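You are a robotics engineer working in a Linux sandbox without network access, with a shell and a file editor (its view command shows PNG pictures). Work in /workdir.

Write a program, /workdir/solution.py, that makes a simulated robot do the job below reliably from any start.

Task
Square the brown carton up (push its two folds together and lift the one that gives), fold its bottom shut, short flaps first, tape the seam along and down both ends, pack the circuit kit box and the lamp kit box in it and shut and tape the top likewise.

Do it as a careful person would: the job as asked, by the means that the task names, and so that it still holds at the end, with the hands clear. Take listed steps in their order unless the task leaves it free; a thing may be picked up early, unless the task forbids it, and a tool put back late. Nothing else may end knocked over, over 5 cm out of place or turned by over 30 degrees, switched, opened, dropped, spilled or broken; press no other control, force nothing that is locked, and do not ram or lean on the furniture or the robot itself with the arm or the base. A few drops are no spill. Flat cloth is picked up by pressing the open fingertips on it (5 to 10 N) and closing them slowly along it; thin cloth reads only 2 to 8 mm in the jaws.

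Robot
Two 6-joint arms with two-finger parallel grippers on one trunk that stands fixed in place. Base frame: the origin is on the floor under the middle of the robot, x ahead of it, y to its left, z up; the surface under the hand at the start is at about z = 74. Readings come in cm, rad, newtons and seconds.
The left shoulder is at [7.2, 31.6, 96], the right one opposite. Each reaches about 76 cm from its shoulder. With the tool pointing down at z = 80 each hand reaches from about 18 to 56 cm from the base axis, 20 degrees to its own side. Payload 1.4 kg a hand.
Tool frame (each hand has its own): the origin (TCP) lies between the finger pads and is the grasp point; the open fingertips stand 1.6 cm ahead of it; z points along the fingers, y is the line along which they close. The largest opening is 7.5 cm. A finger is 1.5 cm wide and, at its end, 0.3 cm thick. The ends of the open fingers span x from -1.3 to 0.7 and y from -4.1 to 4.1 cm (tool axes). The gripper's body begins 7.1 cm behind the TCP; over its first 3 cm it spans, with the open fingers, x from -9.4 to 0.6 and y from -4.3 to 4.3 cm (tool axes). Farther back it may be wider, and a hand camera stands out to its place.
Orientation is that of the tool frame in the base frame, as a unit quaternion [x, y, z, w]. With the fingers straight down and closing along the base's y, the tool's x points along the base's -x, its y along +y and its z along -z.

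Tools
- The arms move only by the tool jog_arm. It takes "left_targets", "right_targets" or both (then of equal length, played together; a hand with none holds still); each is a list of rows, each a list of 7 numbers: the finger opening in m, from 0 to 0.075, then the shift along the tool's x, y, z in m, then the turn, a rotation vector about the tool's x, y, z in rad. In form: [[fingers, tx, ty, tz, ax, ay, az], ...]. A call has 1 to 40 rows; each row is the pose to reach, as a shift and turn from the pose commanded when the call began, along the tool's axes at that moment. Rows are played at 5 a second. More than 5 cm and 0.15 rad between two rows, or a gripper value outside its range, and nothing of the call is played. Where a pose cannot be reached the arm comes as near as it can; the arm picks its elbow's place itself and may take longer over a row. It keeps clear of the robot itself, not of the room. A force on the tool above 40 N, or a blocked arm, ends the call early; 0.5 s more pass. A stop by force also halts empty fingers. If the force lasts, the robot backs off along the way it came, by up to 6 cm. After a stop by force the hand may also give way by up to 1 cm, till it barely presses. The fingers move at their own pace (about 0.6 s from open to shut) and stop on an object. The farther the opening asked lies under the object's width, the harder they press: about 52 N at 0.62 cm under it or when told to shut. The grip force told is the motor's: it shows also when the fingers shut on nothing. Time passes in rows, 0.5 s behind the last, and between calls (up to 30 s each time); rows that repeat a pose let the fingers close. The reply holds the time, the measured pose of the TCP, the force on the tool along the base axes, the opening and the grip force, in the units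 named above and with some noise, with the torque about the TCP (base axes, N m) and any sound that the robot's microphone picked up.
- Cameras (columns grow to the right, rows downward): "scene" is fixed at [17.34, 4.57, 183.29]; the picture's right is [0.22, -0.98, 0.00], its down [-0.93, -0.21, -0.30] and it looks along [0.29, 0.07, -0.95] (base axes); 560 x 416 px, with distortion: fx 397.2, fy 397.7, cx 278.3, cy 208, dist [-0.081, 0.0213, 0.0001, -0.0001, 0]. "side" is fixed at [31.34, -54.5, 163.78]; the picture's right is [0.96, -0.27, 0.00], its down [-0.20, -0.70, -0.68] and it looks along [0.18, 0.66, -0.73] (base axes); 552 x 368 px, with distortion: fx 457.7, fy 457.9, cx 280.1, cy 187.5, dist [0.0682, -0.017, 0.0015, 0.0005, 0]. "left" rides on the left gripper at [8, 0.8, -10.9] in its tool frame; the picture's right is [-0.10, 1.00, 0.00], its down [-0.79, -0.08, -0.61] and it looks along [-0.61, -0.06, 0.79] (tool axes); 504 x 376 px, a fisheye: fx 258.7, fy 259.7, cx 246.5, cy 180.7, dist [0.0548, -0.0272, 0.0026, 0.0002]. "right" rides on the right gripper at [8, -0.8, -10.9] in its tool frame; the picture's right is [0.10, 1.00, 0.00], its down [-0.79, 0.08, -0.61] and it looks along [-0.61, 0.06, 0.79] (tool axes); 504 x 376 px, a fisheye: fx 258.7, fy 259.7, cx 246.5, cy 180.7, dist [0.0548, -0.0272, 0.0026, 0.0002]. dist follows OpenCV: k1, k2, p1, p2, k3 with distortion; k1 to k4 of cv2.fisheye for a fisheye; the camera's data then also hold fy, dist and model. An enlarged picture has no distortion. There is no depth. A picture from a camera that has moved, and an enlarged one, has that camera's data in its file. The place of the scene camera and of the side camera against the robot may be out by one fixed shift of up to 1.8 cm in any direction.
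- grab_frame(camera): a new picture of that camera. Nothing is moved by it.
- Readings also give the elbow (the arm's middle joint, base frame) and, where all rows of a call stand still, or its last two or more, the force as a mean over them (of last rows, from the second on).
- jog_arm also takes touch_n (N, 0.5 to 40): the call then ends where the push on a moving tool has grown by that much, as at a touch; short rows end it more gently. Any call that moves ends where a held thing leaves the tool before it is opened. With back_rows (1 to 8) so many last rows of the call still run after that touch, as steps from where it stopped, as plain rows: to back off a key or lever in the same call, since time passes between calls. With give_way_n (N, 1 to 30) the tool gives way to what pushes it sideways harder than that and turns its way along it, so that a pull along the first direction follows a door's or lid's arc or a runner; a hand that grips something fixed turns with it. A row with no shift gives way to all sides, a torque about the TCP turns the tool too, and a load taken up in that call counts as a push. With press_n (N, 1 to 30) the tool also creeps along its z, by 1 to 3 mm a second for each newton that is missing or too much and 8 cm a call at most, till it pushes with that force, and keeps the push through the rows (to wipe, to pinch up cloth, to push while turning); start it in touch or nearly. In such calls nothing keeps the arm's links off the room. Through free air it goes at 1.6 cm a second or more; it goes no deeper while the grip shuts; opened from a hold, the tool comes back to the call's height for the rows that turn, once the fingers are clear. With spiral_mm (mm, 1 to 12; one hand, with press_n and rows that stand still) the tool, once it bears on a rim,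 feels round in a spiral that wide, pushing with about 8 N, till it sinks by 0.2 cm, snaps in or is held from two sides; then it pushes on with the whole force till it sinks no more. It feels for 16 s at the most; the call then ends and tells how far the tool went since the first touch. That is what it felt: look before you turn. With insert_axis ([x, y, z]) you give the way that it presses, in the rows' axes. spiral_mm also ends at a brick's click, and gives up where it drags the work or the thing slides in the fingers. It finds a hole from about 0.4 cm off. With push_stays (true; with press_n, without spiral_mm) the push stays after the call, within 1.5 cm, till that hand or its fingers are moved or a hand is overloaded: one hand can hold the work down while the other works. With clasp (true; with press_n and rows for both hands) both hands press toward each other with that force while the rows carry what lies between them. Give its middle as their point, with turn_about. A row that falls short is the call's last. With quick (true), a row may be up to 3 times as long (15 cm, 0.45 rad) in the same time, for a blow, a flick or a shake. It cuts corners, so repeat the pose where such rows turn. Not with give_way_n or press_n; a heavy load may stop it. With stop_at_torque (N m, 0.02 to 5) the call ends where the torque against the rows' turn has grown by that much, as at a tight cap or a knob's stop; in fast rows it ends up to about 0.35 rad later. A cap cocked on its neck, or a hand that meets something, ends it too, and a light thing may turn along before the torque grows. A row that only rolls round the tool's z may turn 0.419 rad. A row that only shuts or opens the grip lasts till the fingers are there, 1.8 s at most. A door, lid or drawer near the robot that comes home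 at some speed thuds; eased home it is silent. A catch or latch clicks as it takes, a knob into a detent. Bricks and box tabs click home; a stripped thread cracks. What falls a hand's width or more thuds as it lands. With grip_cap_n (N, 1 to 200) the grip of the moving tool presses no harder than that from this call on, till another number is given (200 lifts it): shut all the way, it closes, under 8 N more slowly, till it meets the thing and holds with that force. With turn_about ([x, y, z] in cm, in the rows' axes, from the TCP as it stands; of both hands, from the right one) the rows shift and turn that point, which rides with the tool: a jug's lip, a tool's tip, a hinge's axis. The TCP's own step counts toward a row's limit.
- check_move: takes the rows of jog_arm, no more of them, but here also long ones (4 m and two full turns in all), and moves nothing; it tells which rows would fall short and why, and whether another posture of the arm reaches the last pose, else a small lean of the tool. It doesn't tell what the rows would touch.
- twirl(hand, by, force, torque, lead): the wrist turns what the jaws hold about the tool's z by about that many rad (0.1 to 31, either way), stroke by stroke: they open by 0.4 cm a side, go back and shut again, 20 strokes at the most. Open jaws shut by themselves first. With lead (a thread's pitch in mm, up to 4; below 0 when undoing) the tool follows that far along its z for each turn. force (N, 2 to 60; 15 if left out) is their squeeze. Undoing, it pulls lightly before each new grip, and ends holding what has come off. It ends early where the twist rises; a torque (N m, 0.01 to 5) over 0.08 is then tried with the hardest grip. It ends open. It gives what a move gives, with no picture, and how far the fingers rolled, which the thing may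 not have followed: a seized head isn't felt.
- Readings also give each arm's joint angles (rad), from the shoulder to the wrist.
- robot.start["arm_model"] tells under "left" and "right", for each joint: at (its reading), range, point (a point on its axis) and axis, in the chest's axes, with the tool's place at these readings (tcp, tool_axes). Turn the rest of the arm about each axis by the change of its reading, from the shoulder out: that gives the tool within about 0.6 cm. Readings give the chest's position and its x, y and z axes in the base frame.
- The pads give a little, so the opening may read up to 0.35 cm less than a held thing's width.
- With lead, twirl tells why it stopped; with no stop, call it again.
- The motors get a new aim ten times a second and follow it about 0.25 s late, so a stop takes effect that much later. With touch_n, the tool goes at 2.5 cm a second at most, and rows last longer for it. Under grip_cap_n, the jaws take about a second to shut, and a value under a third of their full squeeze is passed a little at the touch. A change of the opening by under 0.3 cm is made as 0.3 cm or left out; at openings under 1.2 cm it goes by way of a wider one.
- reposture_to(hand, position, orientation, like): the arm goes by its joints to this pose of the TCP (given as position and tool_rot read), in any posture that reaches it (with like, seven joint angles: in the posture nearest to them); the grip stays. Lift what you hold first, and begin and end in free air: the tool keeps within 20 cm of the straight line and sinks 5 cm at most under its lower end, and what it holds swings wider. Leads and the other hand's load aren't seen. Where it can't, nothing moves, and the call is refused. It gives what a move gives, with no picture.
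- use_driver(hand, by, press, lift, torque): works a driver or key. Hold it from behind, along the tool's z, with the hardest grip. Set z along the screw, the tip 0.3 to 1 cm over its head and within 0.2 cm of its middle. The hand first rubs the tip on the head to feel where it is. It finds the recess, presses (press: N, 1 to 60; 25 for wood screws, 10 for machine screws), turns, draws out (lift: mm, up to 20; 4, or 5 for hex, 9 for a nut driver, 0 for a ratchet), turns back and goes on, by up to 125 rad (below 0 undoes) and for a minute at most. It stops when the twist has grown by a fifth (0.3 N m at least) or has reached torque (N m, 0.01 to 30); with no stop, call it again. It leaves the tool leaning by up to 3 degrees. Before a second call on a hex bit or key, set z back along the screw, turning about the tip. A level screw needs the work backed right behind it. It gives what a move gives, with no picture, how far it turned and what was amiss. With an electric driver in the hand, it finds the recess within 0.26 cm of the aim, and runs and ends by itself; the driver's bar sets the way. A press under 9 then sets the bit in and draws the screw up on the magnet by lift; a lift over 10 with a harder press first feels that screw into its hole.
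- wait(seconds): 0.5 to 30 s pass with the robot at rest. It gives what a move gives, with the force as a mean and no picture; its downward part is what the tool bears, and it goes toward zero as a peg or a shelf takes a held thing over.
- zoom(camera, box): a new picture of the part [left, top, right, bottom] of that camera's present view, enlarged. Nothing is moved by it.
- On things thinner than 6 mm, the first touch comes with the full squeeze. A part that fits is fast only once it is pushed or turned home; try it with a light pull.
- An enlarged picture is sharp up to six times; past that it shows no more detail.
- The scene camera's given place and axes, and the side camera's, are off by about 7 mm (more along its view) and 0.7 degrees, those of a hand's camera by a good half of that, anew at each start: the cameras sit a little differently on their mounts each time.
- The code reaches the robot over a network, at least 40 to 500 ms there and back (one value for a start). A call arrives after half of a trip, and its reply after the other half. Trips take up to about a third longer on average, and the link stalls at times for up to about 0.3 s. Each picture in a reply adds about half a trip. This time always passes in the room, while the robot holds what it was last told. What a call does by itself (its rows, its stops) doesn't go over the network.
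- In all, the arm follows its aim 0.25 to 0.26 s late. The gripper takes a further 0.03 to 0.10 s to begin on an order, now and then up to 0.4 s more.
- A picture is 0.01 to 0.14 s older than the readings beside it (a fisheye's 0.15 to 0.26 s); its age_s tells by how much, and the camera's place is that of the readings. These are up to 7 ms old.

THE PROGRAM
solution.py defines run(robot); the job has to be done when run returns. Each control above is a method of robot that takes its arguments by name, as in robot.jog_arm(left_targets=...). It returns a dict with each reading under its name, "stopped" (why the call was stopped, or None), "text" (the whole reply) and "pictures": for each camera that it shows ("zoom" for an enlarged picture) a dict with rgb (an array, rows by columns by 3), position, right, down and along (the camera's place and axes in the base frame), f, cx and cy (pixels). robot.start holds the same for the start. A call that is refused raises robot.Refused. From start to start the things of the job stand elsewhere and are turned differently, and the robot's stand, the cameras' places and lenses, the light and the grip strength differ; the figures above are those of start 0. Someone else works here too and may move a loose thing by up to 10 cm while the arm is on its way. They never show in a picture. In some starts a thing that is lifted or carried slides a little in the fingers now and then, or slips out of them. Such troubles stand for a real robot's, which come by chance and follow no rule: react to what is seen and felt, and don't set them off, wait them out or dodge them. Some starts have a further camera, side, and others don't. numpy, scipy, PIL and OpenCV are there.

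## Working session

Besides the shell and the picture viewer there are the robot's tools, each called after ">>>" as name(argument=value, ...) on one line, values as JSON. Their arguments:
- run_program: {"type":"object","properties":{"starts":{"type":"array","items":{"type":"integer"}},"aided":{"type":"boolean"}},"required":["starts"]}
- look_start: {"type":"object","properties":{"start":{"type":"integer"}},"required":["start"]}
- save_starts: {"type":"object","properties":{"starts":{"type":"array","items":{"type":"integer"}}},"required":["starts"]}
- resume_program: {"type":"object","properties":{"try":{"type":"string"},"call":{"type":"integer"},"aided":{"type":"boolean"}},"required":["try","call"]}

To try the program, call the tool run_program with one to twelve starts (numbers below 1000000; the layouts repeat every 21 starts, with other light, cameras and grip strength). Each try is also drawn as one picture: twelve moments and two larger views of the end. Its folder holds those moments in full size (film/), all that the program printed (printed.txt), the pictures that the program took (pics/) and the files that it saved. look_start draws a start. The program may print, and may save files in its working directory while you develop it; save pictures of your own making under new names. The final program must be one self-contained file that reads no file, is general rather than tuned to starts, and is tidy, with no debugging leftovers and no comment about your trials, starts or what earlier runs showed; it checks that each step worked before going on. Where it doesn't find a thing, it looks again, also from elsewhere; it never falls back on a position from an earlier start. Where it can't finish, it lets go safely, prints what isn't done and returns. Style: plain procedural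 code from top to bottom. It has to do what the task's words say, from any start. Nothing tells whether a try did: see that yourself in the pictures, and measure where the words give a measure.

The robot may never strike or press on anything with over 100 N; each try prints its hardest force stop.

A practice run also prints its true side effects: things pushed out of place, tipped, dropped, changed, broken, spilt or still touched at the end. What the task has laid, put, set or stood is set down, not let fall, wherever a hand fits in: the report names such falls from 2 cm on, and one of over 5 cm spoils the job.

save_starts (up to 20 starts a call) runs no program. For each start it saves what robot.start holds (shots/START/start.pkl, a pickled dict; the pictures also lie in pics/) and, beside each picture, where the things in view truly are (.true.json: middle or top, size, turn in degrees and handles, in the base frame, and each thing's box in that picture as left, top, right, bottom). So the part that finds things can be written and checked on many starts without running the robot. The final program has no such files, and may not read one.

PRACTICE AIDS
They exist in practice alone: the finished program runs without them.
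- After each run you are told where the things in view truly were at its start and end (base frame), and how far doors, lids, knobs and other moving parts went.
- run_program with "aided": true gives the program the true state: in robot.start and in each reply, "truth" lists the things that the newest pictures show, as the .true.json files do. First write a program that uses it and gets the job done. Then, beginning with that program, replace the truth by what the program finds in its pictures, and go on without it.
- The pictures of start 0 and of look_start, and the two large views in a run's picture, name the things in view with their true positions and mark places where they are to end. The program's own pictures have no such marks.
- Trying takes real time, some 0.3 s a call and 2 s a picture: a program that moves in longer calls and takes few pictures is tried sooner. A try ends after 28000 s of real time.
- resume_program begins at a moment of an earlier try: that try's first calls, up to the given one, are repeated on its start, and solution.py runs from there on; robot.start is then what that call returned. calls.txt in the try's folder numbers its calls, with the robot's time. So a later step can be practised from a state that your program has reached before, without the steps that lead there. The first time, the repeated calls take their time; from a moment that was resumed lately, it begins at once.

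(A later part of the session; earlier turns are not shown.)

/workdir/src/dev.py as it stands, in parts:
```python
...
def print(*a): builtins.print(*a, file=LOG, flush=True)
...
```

```bash
cd /workdir && cat src/motion.py src/sight.py
```

```text
# ---------------------------------------------------------------- moving

STATE = {}
NO_PUSH = (np.zeros(3), np.array([0.0, 0.0, 1.6]))


def note(reply):
    """Keep the readings of a reply."""
    STATE["heard"] = STATE.get("heard", "") + str(reply.get("heard") or "")
    for hand, arm in ARM.items():
        if hand + "_position" in reply:
            arm["read"] = frame(reply[hand + "_position"], Rotation.from_quat(reply[hand + "_tool_rot"]).as_matrix())
            arm["q"] = joints(hand, arm["read"])[0]
            arm["pose"] = true_pose(hand, arm["q"])
            arm["force"] = np.array(reply[hand + "_force"])
            arm["gap"] = reply[hand + "_finger_gap"]
    return reply


def call(name, **arguments):
    return note(getattr(STATE["robot"], name)(**arguments))


def adopt(hand):
    """Take the measured pose as the commanded one."""
    arm = ARM[hand]
    arm.update(sent=arm["read"], aim=arm["pose"], trim=np.zeros(6), lead=np.zeros(6), push=NO_PUSH)


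def resync(hand, T=None):
    """Give the controller an absolute pose, so that what it was told last is known again."""
    arm = ARM[hand]
    T = arm["pose"] if T is None else T
    carried = lead(hand, T, *NO_PUSH)
    sent = chain(hand, np.clip(reading_for(hand, T)[0] + carried, LOW, HIGH))[2]
    call("reposture_to", hand=hand, position=sent[:3, 3].tolist(), orientation=Rotation.from_matrix(sent[:3, :3]).as_quat().tolist())
    arm.update(sent=sent, aim=T, trim=np.zeros(6), lead=carried, push=NO_PUSH)


def lead(hand, T, force, spot):
    """How far each soft joint has to be told beyond its place to bear its load and to exert a force with a spot of the tool."""
    P, A, _ = chain(hand, joints(hand, T)[0])
    weight, centre = ARM[hand]["load"]
    return (torques(P, A, force, at(T, spot)) + torques(P, A, weight * UP, at(T, centre))) / STIFF


def lag(hand):
    """How far each joint is from where the aim needs it, leaving out the direction in which the tool pushes."""
    arm = ARM[hand]
    force, spot = arm["push"]
    along = force / max(np.linalg.norm(force), 1e-9)
    short = along * (along @ (at(arm["pose"], spot) - at(arm["aim"], spot)))
    return reading_for(hand, frame(short) @ arm["aim"])[0] - arm["q"]


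def move(left=None, right=None, step=3.0, turn=0.12, hold=0, fresh=False, learn=(), **options):
    """Move one hand or both through waypoints; tell why the move was stopped, if it was.

    A waypoint is a pose, (pose, opening), (pose, opening, force) or (pose, opening, force, spot of the tool that exerts
    it); an opening of None stays as it is. The hands reach their n-th waypoints together. The hands named in learn add
    their present lag to a trim of their joints, which lasts until a move is fresh.
    """
    ways = {hand: way if isinstance(way, list) else [way] for hand, way in zip(HANDS, (left, right)) if way is not None}
    count = max(map(len, ways.values()))
    knots = {}
    for hand, way in ways.items():
        arm = ARM[hand]
        trim = np.clip(arm["trim"] + lag(hand), -0.2, 0.2) if hand in learn else arm["trim"]
        knots[hand] = [{key: arm[key] for key in ("aim", "grip", "lead", "trim")}]
        for i, point in enumerate(way + way[-1:] * (count - len(way))):
            point = point if isinstance(point, tuple) else (point,)
            pose, grip, force, spot = point + (None, *NO_PUSH)[len(point) - 1:]
            knots[hand].append({"aim": pose, "grip": knots[hand][-1]["grip"] if grip is None else grip, "push": (force, spot),
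                                "lead": lead(hand, pose, force, spot), "trim": trim * (1 - fresh * (i + 1) / count)})
    path = {hand: [] for hand in knots}
    for i in range(count):
        parts = 1
        for a, b in (k[i:i + 2] for k in knots.values()):
            far, angle = apart(a["aim"], b["aim"])
            more = np.abs(a["lead"] + a["trim"] - b["lead"] - b["trim"]) @ [50, 50, 40, 25, 18, 5]
            parts = max(parts, int(np.ceil((far + more / 3) / step)), int(np.ceil((angle + more / 25) / turn)))
        for hand, k in knots.items():
            for s in np.arange(1, parts + 1) / parts:
                row = {key: k[i][key] + s * (k[i + 1][key] - k[i][key]) for key in ("grip", "lead", "trim")}
                row.update(aim=blend(k[i]["aim"], k[i + 1]["aim"], s), push=k[i + 1]["push"])
                row["sent"] = chain(hand, np.clip(reading_for(hand, row["aim"])[0] + row["lead"] + row["trim"], LOW, HIGH))[2]
                path[hand].append(row)
    for rows in path.values():
        rows += rows[-1:] * hold
    return play(path, options)


def play(path, options):
    """Send the rows of a path, in as many calls as it takes."""
    done, total = 0, len(next(iter(path.values())))
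    while done < total:
        targets, first = {}, {hand: {key: ARM[hand][key] for key in rows[0]} for hand, rows in path.items()}
        for hand, rows in path.items():
            steps = [(row["grip"], inv(ARM[hand]["sent"]) @ row["sent"]) for row in rows[done:done + 40]]
            targets[hand + "_targets"] = [[float(np.clip(grip, 0, 7.5)) / 100, *(D[:3, 3] / 100).tolist(), *turn_of(D).tolist()] for grip, D in steps]
        stopped = call("jog_arm", **targets, **options)["stopped"]
        if not stopped:
            done = min(done + 40, total)
            for hand, rows in path.items():
                ARM[hand].update(rows[done - 1])
            continue
        found = re.search(r"row (\d+)", stopped)
        reached = min(done + (int(found.group(1)) if found else 1), total)
        for hand, rows in path.items():
            arm = ARM[hand]
            line = [first[hand]] + rows[done:reached]
            passed = [blend(a["sent"], b["sent"], s) for a, b in zip(line, line[1:]) for s in np.linspace(0, 1, 6)]
            sent = min(passed, key=lambda T: np.dot(apart(T, arm["read"]), [1, 10]))
            if "measured one" in stopped and (len(path) == 1 or hand + " hand" in stopped):
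                sent = arm["read"]
            arm.update(sent=sent, aim=true_pose(hand, joints(hand, sent)[0]), trim=np.zeros(6), lead=np.zeros(6), push=NO_PUSH, grip=rows[reached - 1]["grip"])
        if "held thing left" not in stopped:
            return stopped
        done = reached
    return None


def miss(hand):
    """How far the tool is from its aim."""
    return ARM[hand]["pose"][:3, 3] - ARM[hand]["aim"][:3, 3]


def settle(*hands, rounds=3, within=0.15):
    """Trim the joints until the tools are at their aims."""
    for _ in range(rounds):
        ways = {}
        for hand in hands:
            arm = ARM[hand]
            if np.dot(apart(arm["pose"], true_pose(hand, arm["q"] + lag(hand))), [1, 6]) > within:
                ways[hand] = (arm["aim"], None, *arm["push"])
        if not ways or move(**ways, step=1.0, hold=1, learn=hands):
            break


def shifted(hand, by):
    return frame(by) @ ARM[hand]["aim"]



# ---------------------------------------------------------------- seeing

MOUNT = {camera: np.eye(4) for camera in ("left", "right", "scene")}
TINT = {}
GREEN = np.array([-0.21, -0.145])
WIDE = np.array([[400.0, 0, 560], [0, 400, 340], [0, 0, 1]])
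PARK = (24, 48, 99, 0, 85, 0)
VIEWS = [(50, 10, 90, -10, 80, -40), (40, 15, 90, -50, 20, -90), (25, 10, 90, -20, 60, -60), (45, 15, 90, -90, 30, -90),
         (55, 40, 90, -50, 40, 10), (55, 15, 100, -30, 70, 90), (40, 25, 95, 10, 20, 90)]


def mirrored(hand, x, y, z, heading, down, roll):
    """A pose that is written for the left hand, for either hand."""
    side = 1 if hand == "left" else -1
    return frame([x, side * y, z], tool(side * heading, down, side * roll))


def lens(shot):
    return np.array([[shot["f"], 0, shot["cx"]], [0, shot.get("fy", shot["f"]), shot["cy"]], [0, 0, 1]])


def given_pose(shot):
    return frame(shot["position"], Rotation.from_matrix(np.column_stack([shot["right"], shot["down"], shot["along"]])).as_matrix())


def eye(picture):
    """Where the camera of a picture truly stood."""
    camera = picture["camera"]
    carrier = true_pose(camera, picture["q"]) if camera in HANDS else np.eye(4)
    return carrier @ picture["seat"] @ MOUNT[camera]


def project(picture, points):
    p = at(inv(picture["eye"]), points) @ picture["lens"].T
    return p[..., :2] / np.maximum(p[..., 2:], 1.0)


def look(camera="scene", centre=None, reach=25.0):
    """A new picture without distortion: of a hand's camera, of the whole scene, or of the scene round a point."""
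    if camera in HANDS:
        shot = call("grab_frame", camera=camera)["pictures"][camera]
        rgb = cv2.fisheye.undistortImage(shot["rgb"], lens(shot), np.array(shot["dist"], float), Knew=WIDE, new_size=(1120, 700))
        picture = {"rgb": rgb, "lens": WIDE, "seat": inv(ARM[camera]["read"]) @ given_pose(shot), "q": ARM[camera]["q"]}
    else:
        whole = STATE["robot"].start["pictures"]["scene"]
        box = size = np.array([0, 0, *whole["rgb"].shape[1::-1]])
        if centre is not None:
            middle = project({"eye": given_pose(whole), "lens": lens(whole)}, centre)
            half = whole["f"] * reach / np.linalg.norm(centre - whole["position"])
            middle = np.clip(middle, half / 2, size[2:] - half / 2)
            box = np.clip(np.r_[middle - half, middle + half], 0, np.tile(size[2:], 2))
        shot = call("zoom", camera=camera, box=[int(b) for b in box])["pictures"]["zoom"]
        picture = {"rgb": shot["rgb"], "lens": lens(shot), "seat": given_pose(shot)}
    picture["camera"] = camera
    picture["eye"] = eye(picture)
    return picture


def chroma(picture, blur=1.0):
    """The logarithms of red and of blue over green, at every pixel."""
    logs = np.log(cv2.GaussianBlur(picture["rgb"].astype(np.float32), (0, 0), blur) + 4)
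    return logs[..., ::2] - logs[..., 1:2]


def learn_tints(pictures):
    """Each camera's colour cast, from how it shows the green table."""
    for camera in MOUNT:
        colours = np.vstack([chroma(p, 2)[::4, ::4][p["rgb"][::4, ::4, 1] > 45] for p in pictures if p["camera"] == camera])
        TINT[camera] = np.median(colours[colours[:, 0] < np.percentile(colours[:, 0], 8) + 0.06], axis=0) - GREEN


# ---------------------------------------------------------------- calibrating

def features(picture):
    """Rays to the distinct points of a picture, and their descriptors."""
    keys, words = cv2.SIFT_create(2000, contrastThreshold=0.015).detectAndCompute(cv2.cvtColor(picture["rgb"], cv2.COLOR_RGB2GRAY), None)
    if len(keys) < 2:
        return np.ones((2, 3)), np.zeros((2, 128), np.float32)
    rays = np.array([[k.pt[0] - 0.25, k.pt[1] - 0.25, 1] for k in keys]) @ np.linalg.inv(picture["lens"]).T
    return rays, np.sqrt(words / words.sum(1, keepdims=True))


def tracks(pictures):
    """Sightings of points that three pictures or more share: the picture, the point and the ray of each."""
    rays, words = zip(*map(features, pictures))
    first = np.cumsum([0] + [len(r) for r in rays])
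    links = []
    for i, j in itertools.combinations(range(len(pictures)), 2):
        if pictures[i]["camera"] == pictures[j]["camera"] == "scene":
            continue
        alike = words[i] @ words[j].T
        best, two = alike.argmax(1), np.partition(alike, -2, axis=1)[:, -2:]
        a = np.flatnonzero((1 - two[:, 1] < 0.6 * (1 - two[:, 0])) & (alike.argmax(0)[best] == np.arange(len(best))))
        if len(a) >= 12:
            fits = cv2.findEssentialMat(rays[i][a, :2], rays[j][best[a], :2], np.eye(3), cv2.USAC_ACCURATE, 0.999, 0.003)[1]
            if fits is not None and np.count_nonzero(fits) >= 12:
                links += [(first[i] + k, first[j] + best[k]) for k in a[fits.ravel() > 0]]
    links = np.array(links, int).reshape(-1, 2)
    graph = sparse.coo_matrix((np.ones(len(links)), links.T), shape=(first[-1], first[-1]))
    point = sparse.csgraph.connected_components(graph, directed=False)[1]
    view = np.repeat(np.arange(len(pictures)), np.diff(first))
    count = np.bincount(point)
    keep = ((count >= 3) & (count == np.bincount(np.unique([point, view], axis=1)[0])))[point]
    rays = np.vstack(rays)[keep]
    return view[keep], np.unique(point[keep], return_inverse=True)[1], rays / np.linalg.norm(rays, axis=1, keepdims=True)


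def eyes_with(errors, pictures):
    """Put a set of errors into the model (per arm: joints, stand, camera; the scene camera; per picture) and give the cameras' poses."""
    for hand, e in zip(HANDS, errors[:36].reshape(2, 3, 6)):
        ARM[hand].update(zero=e[0].copy(), stand=frame(BASE[hand]) @ twist(e[1]) @ frame(-BASE[hand]))
        MOUNT[hand] = twist(e[2])
    MOUNT["scene"] = twist(errors[36:42])
    return np.array([eye(p) @ twist(e) for p, e in zip(pictures, errors[42:].reshape(-1, 6))])


def adjust(pictures):
    """Fit the errors of the arms and cameras to the points that the pictures share; give those points and the sightings per picture."""
    view, point, ray = tracks(pictures)
    if not len(view):
        return np.zeros((0, 3)), np.zeros(len(pictures))
    spread = np.r_[np.tile([0.045] * 6 + [0.5, 0.5, 0.3, 0.007, 0.007, 0.002] + [0.3] * 3 + [0.008] * 3, 2), [1.3] * 3 + [0.014] * 3,
                   np.ravel([[0.07] * 3 + [0.002] * 3 if p["camera"] in HANDS else [1e-3] * 3 + [2e-4] * 3 for p in pictures])]
    errors = np.zeros(len(spread))
    eyes = eyes_with(errors, pictures)
    across = np.eye(3) - np.einsum("nij,nj,nkl,nl->nik", eyes[view, :3, :3], ray, eyes[view, :3, :3], ray)
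    A, b = np.tile(1e-3 * np.eye(3), (point.max() + 1, 1, 1)), np.tile([0.06, 0, 0.08], (point.max() + 1, 1))
    np.add.at(A, point, across)
    np.add.at(b, point, np.einsum("nij,nj->ni", across, eyes[view, :3, 3]))
    X = np.linalg.solve(A, b[..., None])[..., 0]
    for n in range(32):
        if n % 8 == 0:
            moved = [eyes_with(errors + 1e-4 * d, pictures) for d in np.eye(len(errors))]
            effect = np.array([np.c_[M[:, :3, 3] - eyes[:, :3, 3], Rotation.from_matrix(M[:, :3, :3] @ eyes[:, :3, :3].swapaxes(1, 2)).as_rotvec()].ravel()
                               for M in moved]).T / 1e-4
        seen = np.einsum("nij,nj->ni", eyes[view, :3, :3], ray)
        to = X[point] - eyes[view, :3, 3]
        far = np.linalg.norm(to, axis=1)[:, None]
        off = to / far - seen
        scale = max(0.002, 0.08 * 0.75 ** n)
        weight = (2 / np.hypot(scale, np.linalg.norm(off, axis=1)))[:, None, None]
        by_point = weight * (np.eye(3) - np.einsum("ni,nj->nij", to / far, to / far)) / far[..., None]
        by_eye = np.concatenate([-by_point, weight * np.cross(np.eye(3), seen[:, None])], axis=2)
        P, E = (sparse.bsr_matrix((J, index, np.arange(len(J) + 1)), shape=(3 * len(J), J.shape[2] * size))
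                for J, index, size in ((by_point, point, len(X)), (by_eye, view, len(eyes))))
        V = np.tile(1e-2 * np.eye(3), (len(X), 1, 1))
        np.add.at(V, point, by_point.swapaxes(1, 2) @ by_point)
        free = sparse.bsr_matrix((np.linalg.inv(V), np.arange(len(X)), np.arange(len(X) + 1))) @ P.T
        rest = (weight[:, 0] * off).ravel()
        H = (E.T @ E - (E.T @ P) @ (free @ E)).toarray()
        g = E.T @ (rest - P @ (free @ rest))
        change = -np.linalg.solve(effect.T @ H @ effect + np.diag(spread ** -2), effect.T @ g + errors / spread ** 2)
        X -= (free @ (rest + E @ (effect @ change))).reshape(-1, 3)
        errors += change
        eyes = eyes_with(errors, pictures)
    good = np.linalg.norm(off, axis=1) < 0.003
    STATE["errors"] = errors
    return X[np.bincount(point, good) >= 3], np.bincount(view, good, len(pictures))
```

```bash
cd /workdir && cat src/dev.py src/steps.py e43.py mk.sh last.sh s1.py; cat /tmp/t.py
```

```text
import time, pickle, builtins
np.set_printoptions(precision=2, suppress=True, linewidth=150)
LOG = open("log.txt", "a")
def print(*a): builtins.print(*a, file=LOG, flush=True)
S = STATE; CAM = {}
def f1(v, n=1): return ",".join(f"{x:.{n}f}" for x in v)
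def cal2():
    for h, off, tilt, sh in (("left", (-1.56,-0.23,-1.01,-4.36,1.24,-2.18), (-.12,.51), (-.1,.41,.15)), ("right", (-1.19,0.43,-0.27,-2.32,0.63,3.18), (.04,-.51), (.1,-.41,-.15))):
        ARM[h]["zero"] = np.radians(off)
        ARM[h]["stand"] = frame([0,0,.2], rot("z", 1.1)) @ frame(BASE[h] + sh, rot("x", tilt[0]) @ rot("y", tilt[1])) @ frame(-BASE[h])
def seen(r):
    if "truth" in r: S.setdefault("truth", {}).update({t["name"]: t for t in r["truth"]}); S["seen"] = {t["name"] for t in r["truth"]}
    S["last"] = r
def begin(robot):
    S.update(robot=robot, n=0, mem={}); cal2(); note(robot.start); seen(robot.start)
    for h in HANDS: adopt(h); ARM[h]["grip"] = 7.5
    if RESUME:
        import base64
        st = pickle.loads(base64.b64decode(RESUME)); CAM.update(st.pop("cams", {}))
        if "cmd" in st:
            for h in HANDS: ARM[h].update(sent=st["cmd"][h], aim=true_pose(h, joints(h, st["cmd"][h])[0]), grip=st["grip"][h])
        else:
            for h in HANDS:
                ARM[h].update(st["arm"][h])
                if "lead" not in st["arm"][h]: ARM[h].update(lead=ARM[h]["trim"], trim=np.zeros(6), load=(0,np.zeros(3)))
        S.update({k: v for k, v in st.items() if k not in ("cmd", "grip", "arm")})
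def record():
    with open("states.pkl", "ab") as f:
        pickle.dump({**{k: v for k, v in S.items() if k not in ("robot", "last")}, "arm": ARM, "cams": {c: {**p, "rgb": np.zeros(p["rgb"].shape[:2] + (0,))} for c, p in CAM.items()}}, f)
_call, _play, _note = call, play, note
def call(name, **kw):
    record(); S["n"] += 1
    r = _call(name, **kw); seen(r)
    for h in HANDS:
        if h + "_ft_torque" in r: ARM[h]["torque"] = np.array(r[h + "_ft_torque"])
    if r.get("heard"): print(f"[{S['n']}] heard", r["heard"])
    if r.get("stopped") and "as was asked" not in r["stopped"]: print(f"[{S['n']}] STOP", r["stopped"][:150])
    return r
def play(path, options):
    for h, rows in path.items():
        m = min(margin(h, r["aim"]) for r in rows); c = min(clear(h, r["aim"], r["grip"]) for r in rows)
        if m < 8 or c < -1.2: print(f"!! [{S['n']}] {h} margin {m:.1f} clear {c:.1f}", np.degrees(reading_for(h, min((r["aim"] for r in rows), key=lambda T: margin(h, T)))[0]).round())
    n = len(next(iter(path.values())))
    g = min(hand_gap(a["sent"], b["sent"], a["grip"], b["grip"]) for a, b in zip(*(path.get(h, [ARM[h]] * n) for h in HANDS)))
    if g < 3.8: print(f"!! [{S['n']}] hands {g:.1f}")
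    return _play(path, options)
def show(tag="", hands=HANDS):
    out = f"[{S['n']}] {tag} "
    for h in hands:
        h = {"l": "left", "r": "right"}.get(h, h); a = ARM[h]
        out += f"{h[0].upper()} {f1(a['pose'][:3,3])} e{f1(miss(h))}/{np.degrees(apart(a['pose'],a['aim'])[1]):.0f} F{f1(a['force'],0)} g{a['gap']:.1f} "
    print(out)
def parts():
    T = S.get("truth", {})
    g = lambda n: f"{T['brown carton ' + n]['now']:.0f}" if 'brown carton ' + n in S.get("seen", T) else "-"
    c = T.get("brown carton")
    print("    ", f"c {f1(cframe()[0])} y{c['yaw']:.0f} t{c['tilt']}" if c else "", "wall", g("right wall"), g("left wall"),
          *(e + "(lrfb) " + " ".join(g(f"{s} {e} flap") for s in ("left", "right", "front", "back")) for e in ("bottom", "top")))
def proj(p, P):
    d = np.asarray(P, float) - p["position"]
    return np.array([p["cx"] + p["f"] * (d @ p["right"]) / (d @ p["along"]), p["cy"] + p["f"] * (d @ p["down"]) / (d @ p["along"])])
def snap(cam, P=None, rad=22):
    if P is None: return call("grab_frame", camera=cam)["pictures"][cam]
    if cam not in CAM or cam in HANDS: CAM[cam] = S["robot"].start["pictures"][cam] if cam in S["robot"].start.get("pictures",{}) and cam not in HANDS else snap(cam)
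    p = CAM[cam]; c = proj(p, P); w = p["f"] * rad / np.linalg.norm(np.asarray(P) - p["position"])
    H, W = p["rgb"].shape[:2]
    box = [int(max(0, c[0] - w)), int(max(0, c[1] - w * .75)), int(min(W, c[0] + w)), int(min(H, c[1] + w * .75))]
    return call("zoom", camera=cam, box=box)["pictures"]["zoom"]
def aimed(z, x):
    z = unit(z); x = unit(np.asarray(x, float) - np.dot(x, z) * z); return np.column_stack([x, np.cross(z, x), z])
def cam_pose(hand, eye, target, roll=0.0):
    s = 1 if hand == "left" else -1
    C = frame([8, 0.8 * s, -10.9], aimed([-0.61, -0.06 * s, 0.79], [-0.1 * s, 1, 0]))
    z = unit(np.asarray(target, float) - eye)
    return frame(eye, aimed(z, np.cross(UP, z)) @ rot("z", roll)) @ inv(C)
def thing(n):
    t=S['truth'][n]; return frame(t['centre'],rot("z",t['yaw'])),np.array(t['size'])/2
def cframe():
    a,b=S['truth']['brown carton'],S['truth']['brown carton back wall']
    return (np.array(a['centre'])+b['centre'])/2,a['yaw']
def work(z,yaw0):
    c,y=cframe(); y+=180*round((yaw0-y)/180)
    return frame([c[0],c[1],z],rot("z",y))
def ang(n): return S['truth']['brown carton '+n]['now']
def report(tag,h,Ts,gap=0,obst=()):
    print(tag,h[0],'margin',round(min(margin(h,T) for T in Ts)),'clear',round(min(clear(h,T,gap,obst) for T in Ts),1))
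def trims(h):
    a=ARM[h]; P,A,T=chain(h,a['q']); tau=np.array([x@(a['torque']+np.cross(T[:3,3]-p,a['force'])/100) for p,x in zip(P,A)])
    print('      dq',f1(np.degrees(a['q']-joints(h,a['sent'])[0])),'trim',f1(np.degrees(a['trim'])),'tau',f1(tau,2))
def gun_true(W):
    g=S['truth']['red tape gun']; c,h=(at(inv(W),p) for p in (g['centre'],g['handles'][0]))
    d=h-c; l=np.degrees(np.arctan2(d[0],d[2]))-9.8; G=gun_at(np.eye(4),0,0,l)
    r=c-at(G,[-14.15,5.2,0]); r[1]=c[1]-d[1]*14.15/9.3
    m=inv(W)@ARM['right']['pose']@inv(GRASP)
    return f'roller true {f1(r)} l{l:.0f} read {f1(m[:3,3])} l{np.degrees(np.arctan2(-m[0,0],-m[2,0])):.0f}'
def gtrue(W):
    g=S['truth']['red tape gun']; c,h=(at(inv(W),p) for p in (g['centre'],g['handles'][0]))
    d=h-c; l=np.degrees(np.arctan2(d[0],d[2]))-9.8; G=gun_at(np.eye(4),0,0,l)
    r=c-at(G,[-14.15,5.2,0]); r[1]=c[1]-d[1]*14.15/9.3; G[:3,3]=r
    return G

def glook(tag,top,cam=None,s=-11,rad=10):
    W=work(top,189)
    if cam: snap(cam,at(W,[s,0,-2]),rad)
    r=ARM['right']; print(f"[{S['n']}] {tag} {gun_true(W)} F{f1(r['force'],0)} c{f1(cframe()[0])} y{cframe()[1]:.0f}")
def peek(hand, target, dirs, dist=(14,18,22), boxes=()):
    best=None
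    for d in dirs:
        for r in dist:
            for roll in range(-180,180,15):
                T=cam_pose(hand,np.asarray(target)+unit(d)*r,target,roll); sc=min(margin(hand,T),4*clear(hand,T,0,boxes),4*(hand_gap(*((T,ARM['right']['aim']) if hand=='left' else (ARM['left']['aim'],T)))-2))
                if best is None or sc>best[0]: best=(sc,T)
    print('peek margin',best[0])
    H=shifted(hand,UP*6)
    if margin(hand,H)<5: H=ARM[hand]['aim']
    move(**{hand:[H]+[(T,0) for T in swing(hand,H,best[1])]},hold=1,fresh=True); return snap(hand)
def check(hand,Ts,gap=0):
    rows=[[gap/100,*(D[:3,3]/100).tolist(),*turn_of(D).tolist()] for D in (inv(ARM[hand]['sent'])@chain(hand,reading_for(hand,T)[0])[2] for T in Ts)]
    return call('check_move',**{hand+'_targets':rows})['text']


# ---------------------------------------------------------------- taping

GRASP = frame([-19.0, 3.6, 0], tool(0, 72))
ROLLER = inv(GRASP)[:3, 3]
GUN_LOAD = (4.4, at(inv(GRASP), [-11.5, 4.5, 0]))


def gun_at(W, s, h, lean, side=0.0):
    """The gun with its roller at a place by the seam and its handle leaning toward the robot."""
    return W @ frame([s, side, h], rot("y", lean) @ [[0, -1, 0], [0, 0, 1], [-1, 0, 0]])


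def rolling(W, s, h, lean, along=0.0, up=0.0):
    return gun_at(W, s, h, lean) @ GRASP, None, W[:3, :3] @ [along, 0, up], ROLLER


def across(W, h, opening, press=0.0):
    return W @ tip([3.5, 0, h], tool(165, 35), (0.6, 0, 1.6)), opening, -press * UP


def take_gun(G):
    P = G @ GRASP
    move(right=[(frame(12 * UP) @ P, 5), frame(4 * UP) @ P], fresh=True)
    move(right=P, step=1, hold=2)
    settle("right")
    move(right=(P, 0), hold=4)
    ARM["right"]["load"] = GUN_LOAD
    move(right=frame(10 * UP) @ P, step=1.5, hold=1, fresh=True)


def return_gun(G):
    P = G @ GRASP
    move(right=swing("right", ARM["right"]["aim"], frame(14 * UP) @ P) + [frame(2.5 * UP) @ P], hold=1, fresh=True)
    settle("right", rounds=2)
    move(right=frame(-0.2 * UP) @ P, step=0.5, hold=1)
    ARM["right"]["load"] = (0.0, np.zeros(3))
    move(right=frame(-0.2 * UP) @ P, hold=1)
    move(right=(frame(-0.2 * UP) @ P, 5), hold=4)
    move(right=[frame(3 * UP) @ P, frame(14 * UP) @ P], step=2, fresh=True)


def tape(W):
    top=W[2,3]
    V = W @ frame([-0.8, 0.8, 1.0])
    R = W[:3, :3]
    lean = next((l for l in range(12, 26) if margin("right", gun_at(V, -13.6, -3.6, l) @ GRASP) > 5), 26)
    deep = min(3.8, 56 / lean); print(lean,deep)
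    T = gun_at(V, -14, 1, 32) @ GRASP
    move(right=swing("right", ARM["right"]["aim"], aside("right", T, -18)) + swing("right", aside("right", T, -18), T, 3) + [rolling(V, -14, -deep, lean + 4)], hold=1)
    move(right=rolling(V, -13.3, -deep, lean), step=0.5, hold=1, learn=HANDS)
    settle("right", rounds=2, within=0.3); glook('ready',top)
    move(right=rolling(V, -12.3, -deep, lean, 3), step=0.4, hold=2); glook('wall',top)
    move(right=rolling(V, -12.3, -deep / 2, lean + 2, 3), step=0.4, hold=1, learn=HANDS); glook('wall',top)
    move(right=rolling(V, -12.3, 0, lean + 8, 3), step=0.4, hold=1, learn=HANDS); glook('up',top)
    move(right=rolling(V, -11.4, 1.6, 26), step=0.4, hold=1, learn=HANDS); glook('over',top)
    move(right=rolling(V, -8, 1.5, 28), step=0.4, hold=1, learn=HANDS); glook('over',top)
    move(right=rolling(V, -7.5, 1.2, 28, 0, -6), step=0.4, hold=1, learn=HANDS); glook('press',top)
    move(left=[shifted("left", R @ [3, -2, 2.5]), shifted("left", R @ [6, -14, 6])], fresh=True)
    move(left=swing("left", ARM["left"]["aim"], tip(at(W, [2, -20, 10]), tool(-60, 45)), 3))
    V = W @ frame([-0.3, 0.8, 0.7])
    for s, lean in ((-2, 36), (3, 42), (7, 45)):
        move(right=rolling(V, s, 1.2, lean, 0, -6), step=0.6, hold=1, learn=HANDS); glook('top',top)
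    T = tip(at(W, [-4, 0, 0]), tool(-50, 48))
    move(left=[(frame(5 * UP) @ T, 3), frame(1.0 * UP) @ T])
    settle("left", rounds=2)
    move(left=(T, 3, -12 * UP), step=0.6, hold=1); settle("left", rounds=1); glook('held',top); parts(); trims('left')
    move(right=rolling(V, 10.5, 1.2, 48, 0, -4), step=0.5, hold=1, learn=HANDS); glook('edge',top)
    move(right=rolling(V, 13.2, 1.0, 50), step=0.4, hold=1, learn=HANDS); settle("right", rounds=2, within=0.5); glook('corner',top)
    move(right=rolling(V, 13.0, -0.6, 53), step=0.4, hold=1); glook('corner',top)
    move(right=rolling(V, 12.2, -1, 53, -5), step=0.4, hold=1, learn=HANDS); glook('wall',top)
    for h in (-3.5, -6.5):
        move(right=rolling(V, 12.2, h, 53, -5), step=0.4, hold=1, learn=HANDS); glook('down',top)
    STATE["heard"] = ""
    for lean in (46, 40, 34):
        move(right=rolling(V, 12.3, -6.5, lean, -7), step=0.4, turn=0.04, hold=1, learn=HANDS); glook('tilt',top)
        if "snap" in STATE["heard"]:
            break
    T = gun_at(V, 12, 4, 46) @ GRASP
    move(right=[rolling(V, 14, -5, 42), rolling(V, 13.5, 2, 46), T], step=1, fresh=True)
    move(right=swing("right", T, aside("right", T, -25), 3))
    move(left=[shifted("left", 4 * UP), shifted("left", R @ [0, -14, 8])], fresh=True)
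def park():
    move(**{h:[(T,0) for T in swing(h,ARM[h]['aim'],mirrored(h,*PARK))] for h in HANDS},step=4.5,turn=.14,fresh=True)
def run(robot):
    begin(robot)
    for h in HANDS: ARM[h].update(zero=np.zeros(6),stand=np.eye(4))
    note(robot.start)
    for h in HANDS: adopt(h)
    park(); pics=[look()]+[look('scene',np.array(c),24) for c in ((78,8,84),(48,-6,75),(52,30,78),(68,-32,80))]
    for pair in zip(VIEWS,VIEWS[::-1]):
        move(**{h:swing(h,ARM[h]['aim'],mirrored(h,*v),6) for h,v in zip(HANDS,pair)},step=4.5,turn=.14,hold=2)
        pics+=[look(h) for h in HANDS]
    park()
    pickle.dump((pics,S['truth']),open('calib.pkl','wb'))
#!/bin/bash
python3 - "$@" <<'P'
import sys,pickle,base64,os
a=sys.argv[1:]; res=None
if len(a)>1:
    with open(a[1]+'/states.pkl','rb') as f:
        while True:
            try: st=pickle.load(f)
            except EOFError: break
            if st['n']==int(a[2]): res=base64.b64encode(pickle.dumps(st)).decode()
    assert res
src=''.join(open('src/'+f).read() for f in open('src/ORDER').read().split())+open(a[0]).read()
src+=f'\nRESUME={res!r}\n_run=run\ndef run(robot):\n    try: _run(robot)\n    finally: record()\n'
compile(src,'solution.py','exec'); open('solution.py','w').write(src)
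P
st=${2##*start}; [ -z "$NODRY" ] && timeout 300 python3 dry.py ${st:-${ST:-2}} 2>&1 | tail -${DN:-25}
#!/bin/bash
d=$(ls -d runs/* | tail -1); echo $d; cat $d/log.txt $d/printed.txt 2>/dev/null; tail -1 $d/calls.txt
python3 mont.py v/a.jpg ${1:-3} ${2:-480} $(ls $d/pics/*.png | tail -${3:-6})
import os
_src=''.join(open('/workdir/src/'+f).read() for f in open('/workdir/src/ORDER').read().split()); os.chdir('/tmp'); exec(_src)
import builtins; print=builtins.print
def states(d):
    out={}
    with open('/workdir/'+d+'/states.pkl','rb') as f:
        while True:
            try: st=pickle.load(f); out[st['n']]=st
            except EOFError: return out
exec(open('/workdir/s1.py').read()); import glob
for d in sorted(glob.glob('/workdir/runs/*'))[-4:]:
    pics,truth=pickle.load(open(d+'/calib.pkl','rb')); t=time.time()
    X,n=adjust(pics); e=STATE['errors']; print(d,round(time.time()-t,1),len(X),n.astype(int))
    for k in range(2):
        a=e[18*k:18*k+18]; print('  ',f1(np.degrees(a[:6]),2),'| stand',f1(a[6:9],2),f1(np.degrees(a[9:12]),2),'| cam',f1(a[12:15],2),f1(np.degrees(a[15:18]),2))
    print('   scene',f1(e[36:39],2),f1(np.degrees(e[39:42]),2),'per view',e[42:].reshape(-1,6)[5:].std(0).round(4))
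    for nme in ('circuit kit box','lamp kit box'):
        t=truth[nme]; Q=at(inv(frame(t['centre'],rot('z',t['yaw']))),X); Q=Q[(abs(Q[:,0])<9)&(abs(Q[:,1])<2)&(abs(Q[:,2]-3.25)<.9)]
        print('  ',nme,len(Q),np.median(Q,0) if len(Q) else '')
    Q=X-truth['brown carton back wall']['centre']; Q=Q[(np.linalg.norm(Q[:,:2],axis=1)<9)&(abs(Q[:,2])<1.5)]; print('   print',len(Q),np.median(Q,0) if len(Q) else '')
```

```bash
cd /workdir; ls runs | tail -8; ls runs/068_start2 runs/068_start2/pics; cat shots/2/pics/000_scene.true.json | python3 -c "
import json,sys
d=json.load(sys.stdin)
for t in (d if isinstance(d,list) else d['things']): print(t)"
```

```text
064_start2
065_start2
066_start2
067_start2
068_start14
068_start2
068_start5
068_start8
runs/068_start2:
calib.pkl
calls.txt
film
film.png
log.txt
pics
printed.txt
solution.py
states.pkl

runs/068_start2/pics:
000_left.json
000_left.png
000_right.json
000_right.png
000_scene.json
000_scene.png
000_side.json
000_side.png
002_zoom.json
002_zoom.png
003_zoom.json
003_zoom.png
004_zoom.json
004_zoom.png
005_zoom.json
005_zoom.png
006_zoom.json
006_zoom.png
009_left.json
009_left.png
010_right.json
010_right.png
012_left.json
012_left.png
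013_right.json
013_right.png
016_left.json
016_left.png
017_right.json
017_right.png
019_left.json
019_left.png
020_right.json
020_right.png
023_left.json
023_left.png
024_right.json
024_right.png
026_left.json
026_left.png
027_right.json
027_right.png
030_left.json
030_left.png
031_right.json
031_right.png
{'name': 'brown carton', 'centre': [48.0, 4.7, 74.2], 'size': [22.0, 10.1, 0.4], 'yaw': -104.0, 'tilt': 0, 'foot_top_z': [74.0, 74.3]}
{'name': 'circuit kit box', 'centre': [49.1, 32.3, 77.2], 'size': [16.0, 4.8, 6.5], 'yaw': 18.0, 'tilt': 0, 'foot_top_z': [74.0, 80.5], 'box': [166, 173, 207, 238]}
{'name': 'brown carton inside', 'top': [43.6, 5.8, 81.8], 'size': [20.8, 13.8], 'yaw': -104.0}
{'name': 'lamp kit box', 'centre': [45.8, 46.6, 77.2], 'size': [16.0, 4.8, 6.5], 'yaw': -130.0, 'tilt': 0, 'foot_top_z': [74.0, 80.5], 'box': [102, 196, 167, 248]}
{'name': 'red tape gun', 'centre': [54.0, -29.7, 76.9], 'size': [30.7, 12.5, 5.8], 'yaw': 16.0, 'tilt': 0, 'foot_top_z': [74.0, 79.8], 'handles': [[45.5, -33.9, 76.9]], 'box': [378, 107, 444, 213]}
{'name': 'brown carton right bottom flap', 'centre': [35.2, -11.1, 74.4], 'handles': [[32.9, -8.1, 74.4]], 'moves': 'turns', 'axis': [0.24, 0.97, -0.03], 'pivot': [38.9, -12.1, 74.4], 'now': -0.0, 'shut_open': [90.0, 0.0]}
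{'name': 'brown carton right wall', 'centre': [43.4, -13.2, 74.4], 'moves': 'turns', 'axis': [-0.97, 0.24, 0.0], 'pivot': [45.3, -5.9, 74.3], 'now': 2.0, 'shut_open': [90.0, 0.0]}
{'name': 'brown carton back bottom flap', 'centre': [35.7, -7.6, 75.1], 'handles': [[31.9, -10.4, 75.1]], 'moves': 'turns', 'axis': [-0.24, -0.97, 0.0], 'pivot': [39.4, -8.6, 75.1], 'now': 0.0, 'shut_open': [90.0, 0.0], 'box': [298, 220, 380, 258]}
{'name': 'brown carton back wall', 'centre': [44.3, -9.8, 75.1], 'moves': 'turns', 'axis': [-0.97, 0.24, 0.0], 'pivot': [41.6, -20.5, 74.9], 'now': 178.0, 'shut_open': [90.0, 0.0], 'box': [300, 184, 384, 231]}
{'name': 'brown carton back top flap', 'centre': [52.9, -12.0, 75.1], 'handles': [[55.8, -12.7, 75.1]], 'moves': 'turns', 'axis': [0.24, 0.97, 0.0], 'pivot': [49.2, -11.0, 75.1], 'now': 0.0, 'shut_open': [90.0, 0.0], 'box': [306, 159, 384, 195]}
{'name': 'scrap tray', 'centre': [56.5, -63.0, 75.5], 'size': [13.0, 15.0, 3.0], 'yaw': -90.0, 'tilt': 0, 'foot_top_z': [74.0, 77.0], 'box': [486, 119, 536, 174]}
```

```bash
cd /workdir && cat > /tmp/m.py <<'E'
exec(open('/workdir/s1.py').read()); import sys
pics,truth=pickle.load(open('/workdir/runs/068_start'+sys.argv[1]+'/calib.pkl','rb'))
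ims=[cv2.resize(p['rgb'][...,::-1],(400,250),interpolation=cv2.INTER_AREA) for p in pics]
ims+= [ims[0]*0]*(-len(ims)%4)
cv2.imwrite('/workdir/v/a.jpg',np.vstack([np.hstack(ims[i:i+4]) for i in range(0,len(ims),4)]))
E
python3 /tmp/m.py 14
```

```text
(no output)
```

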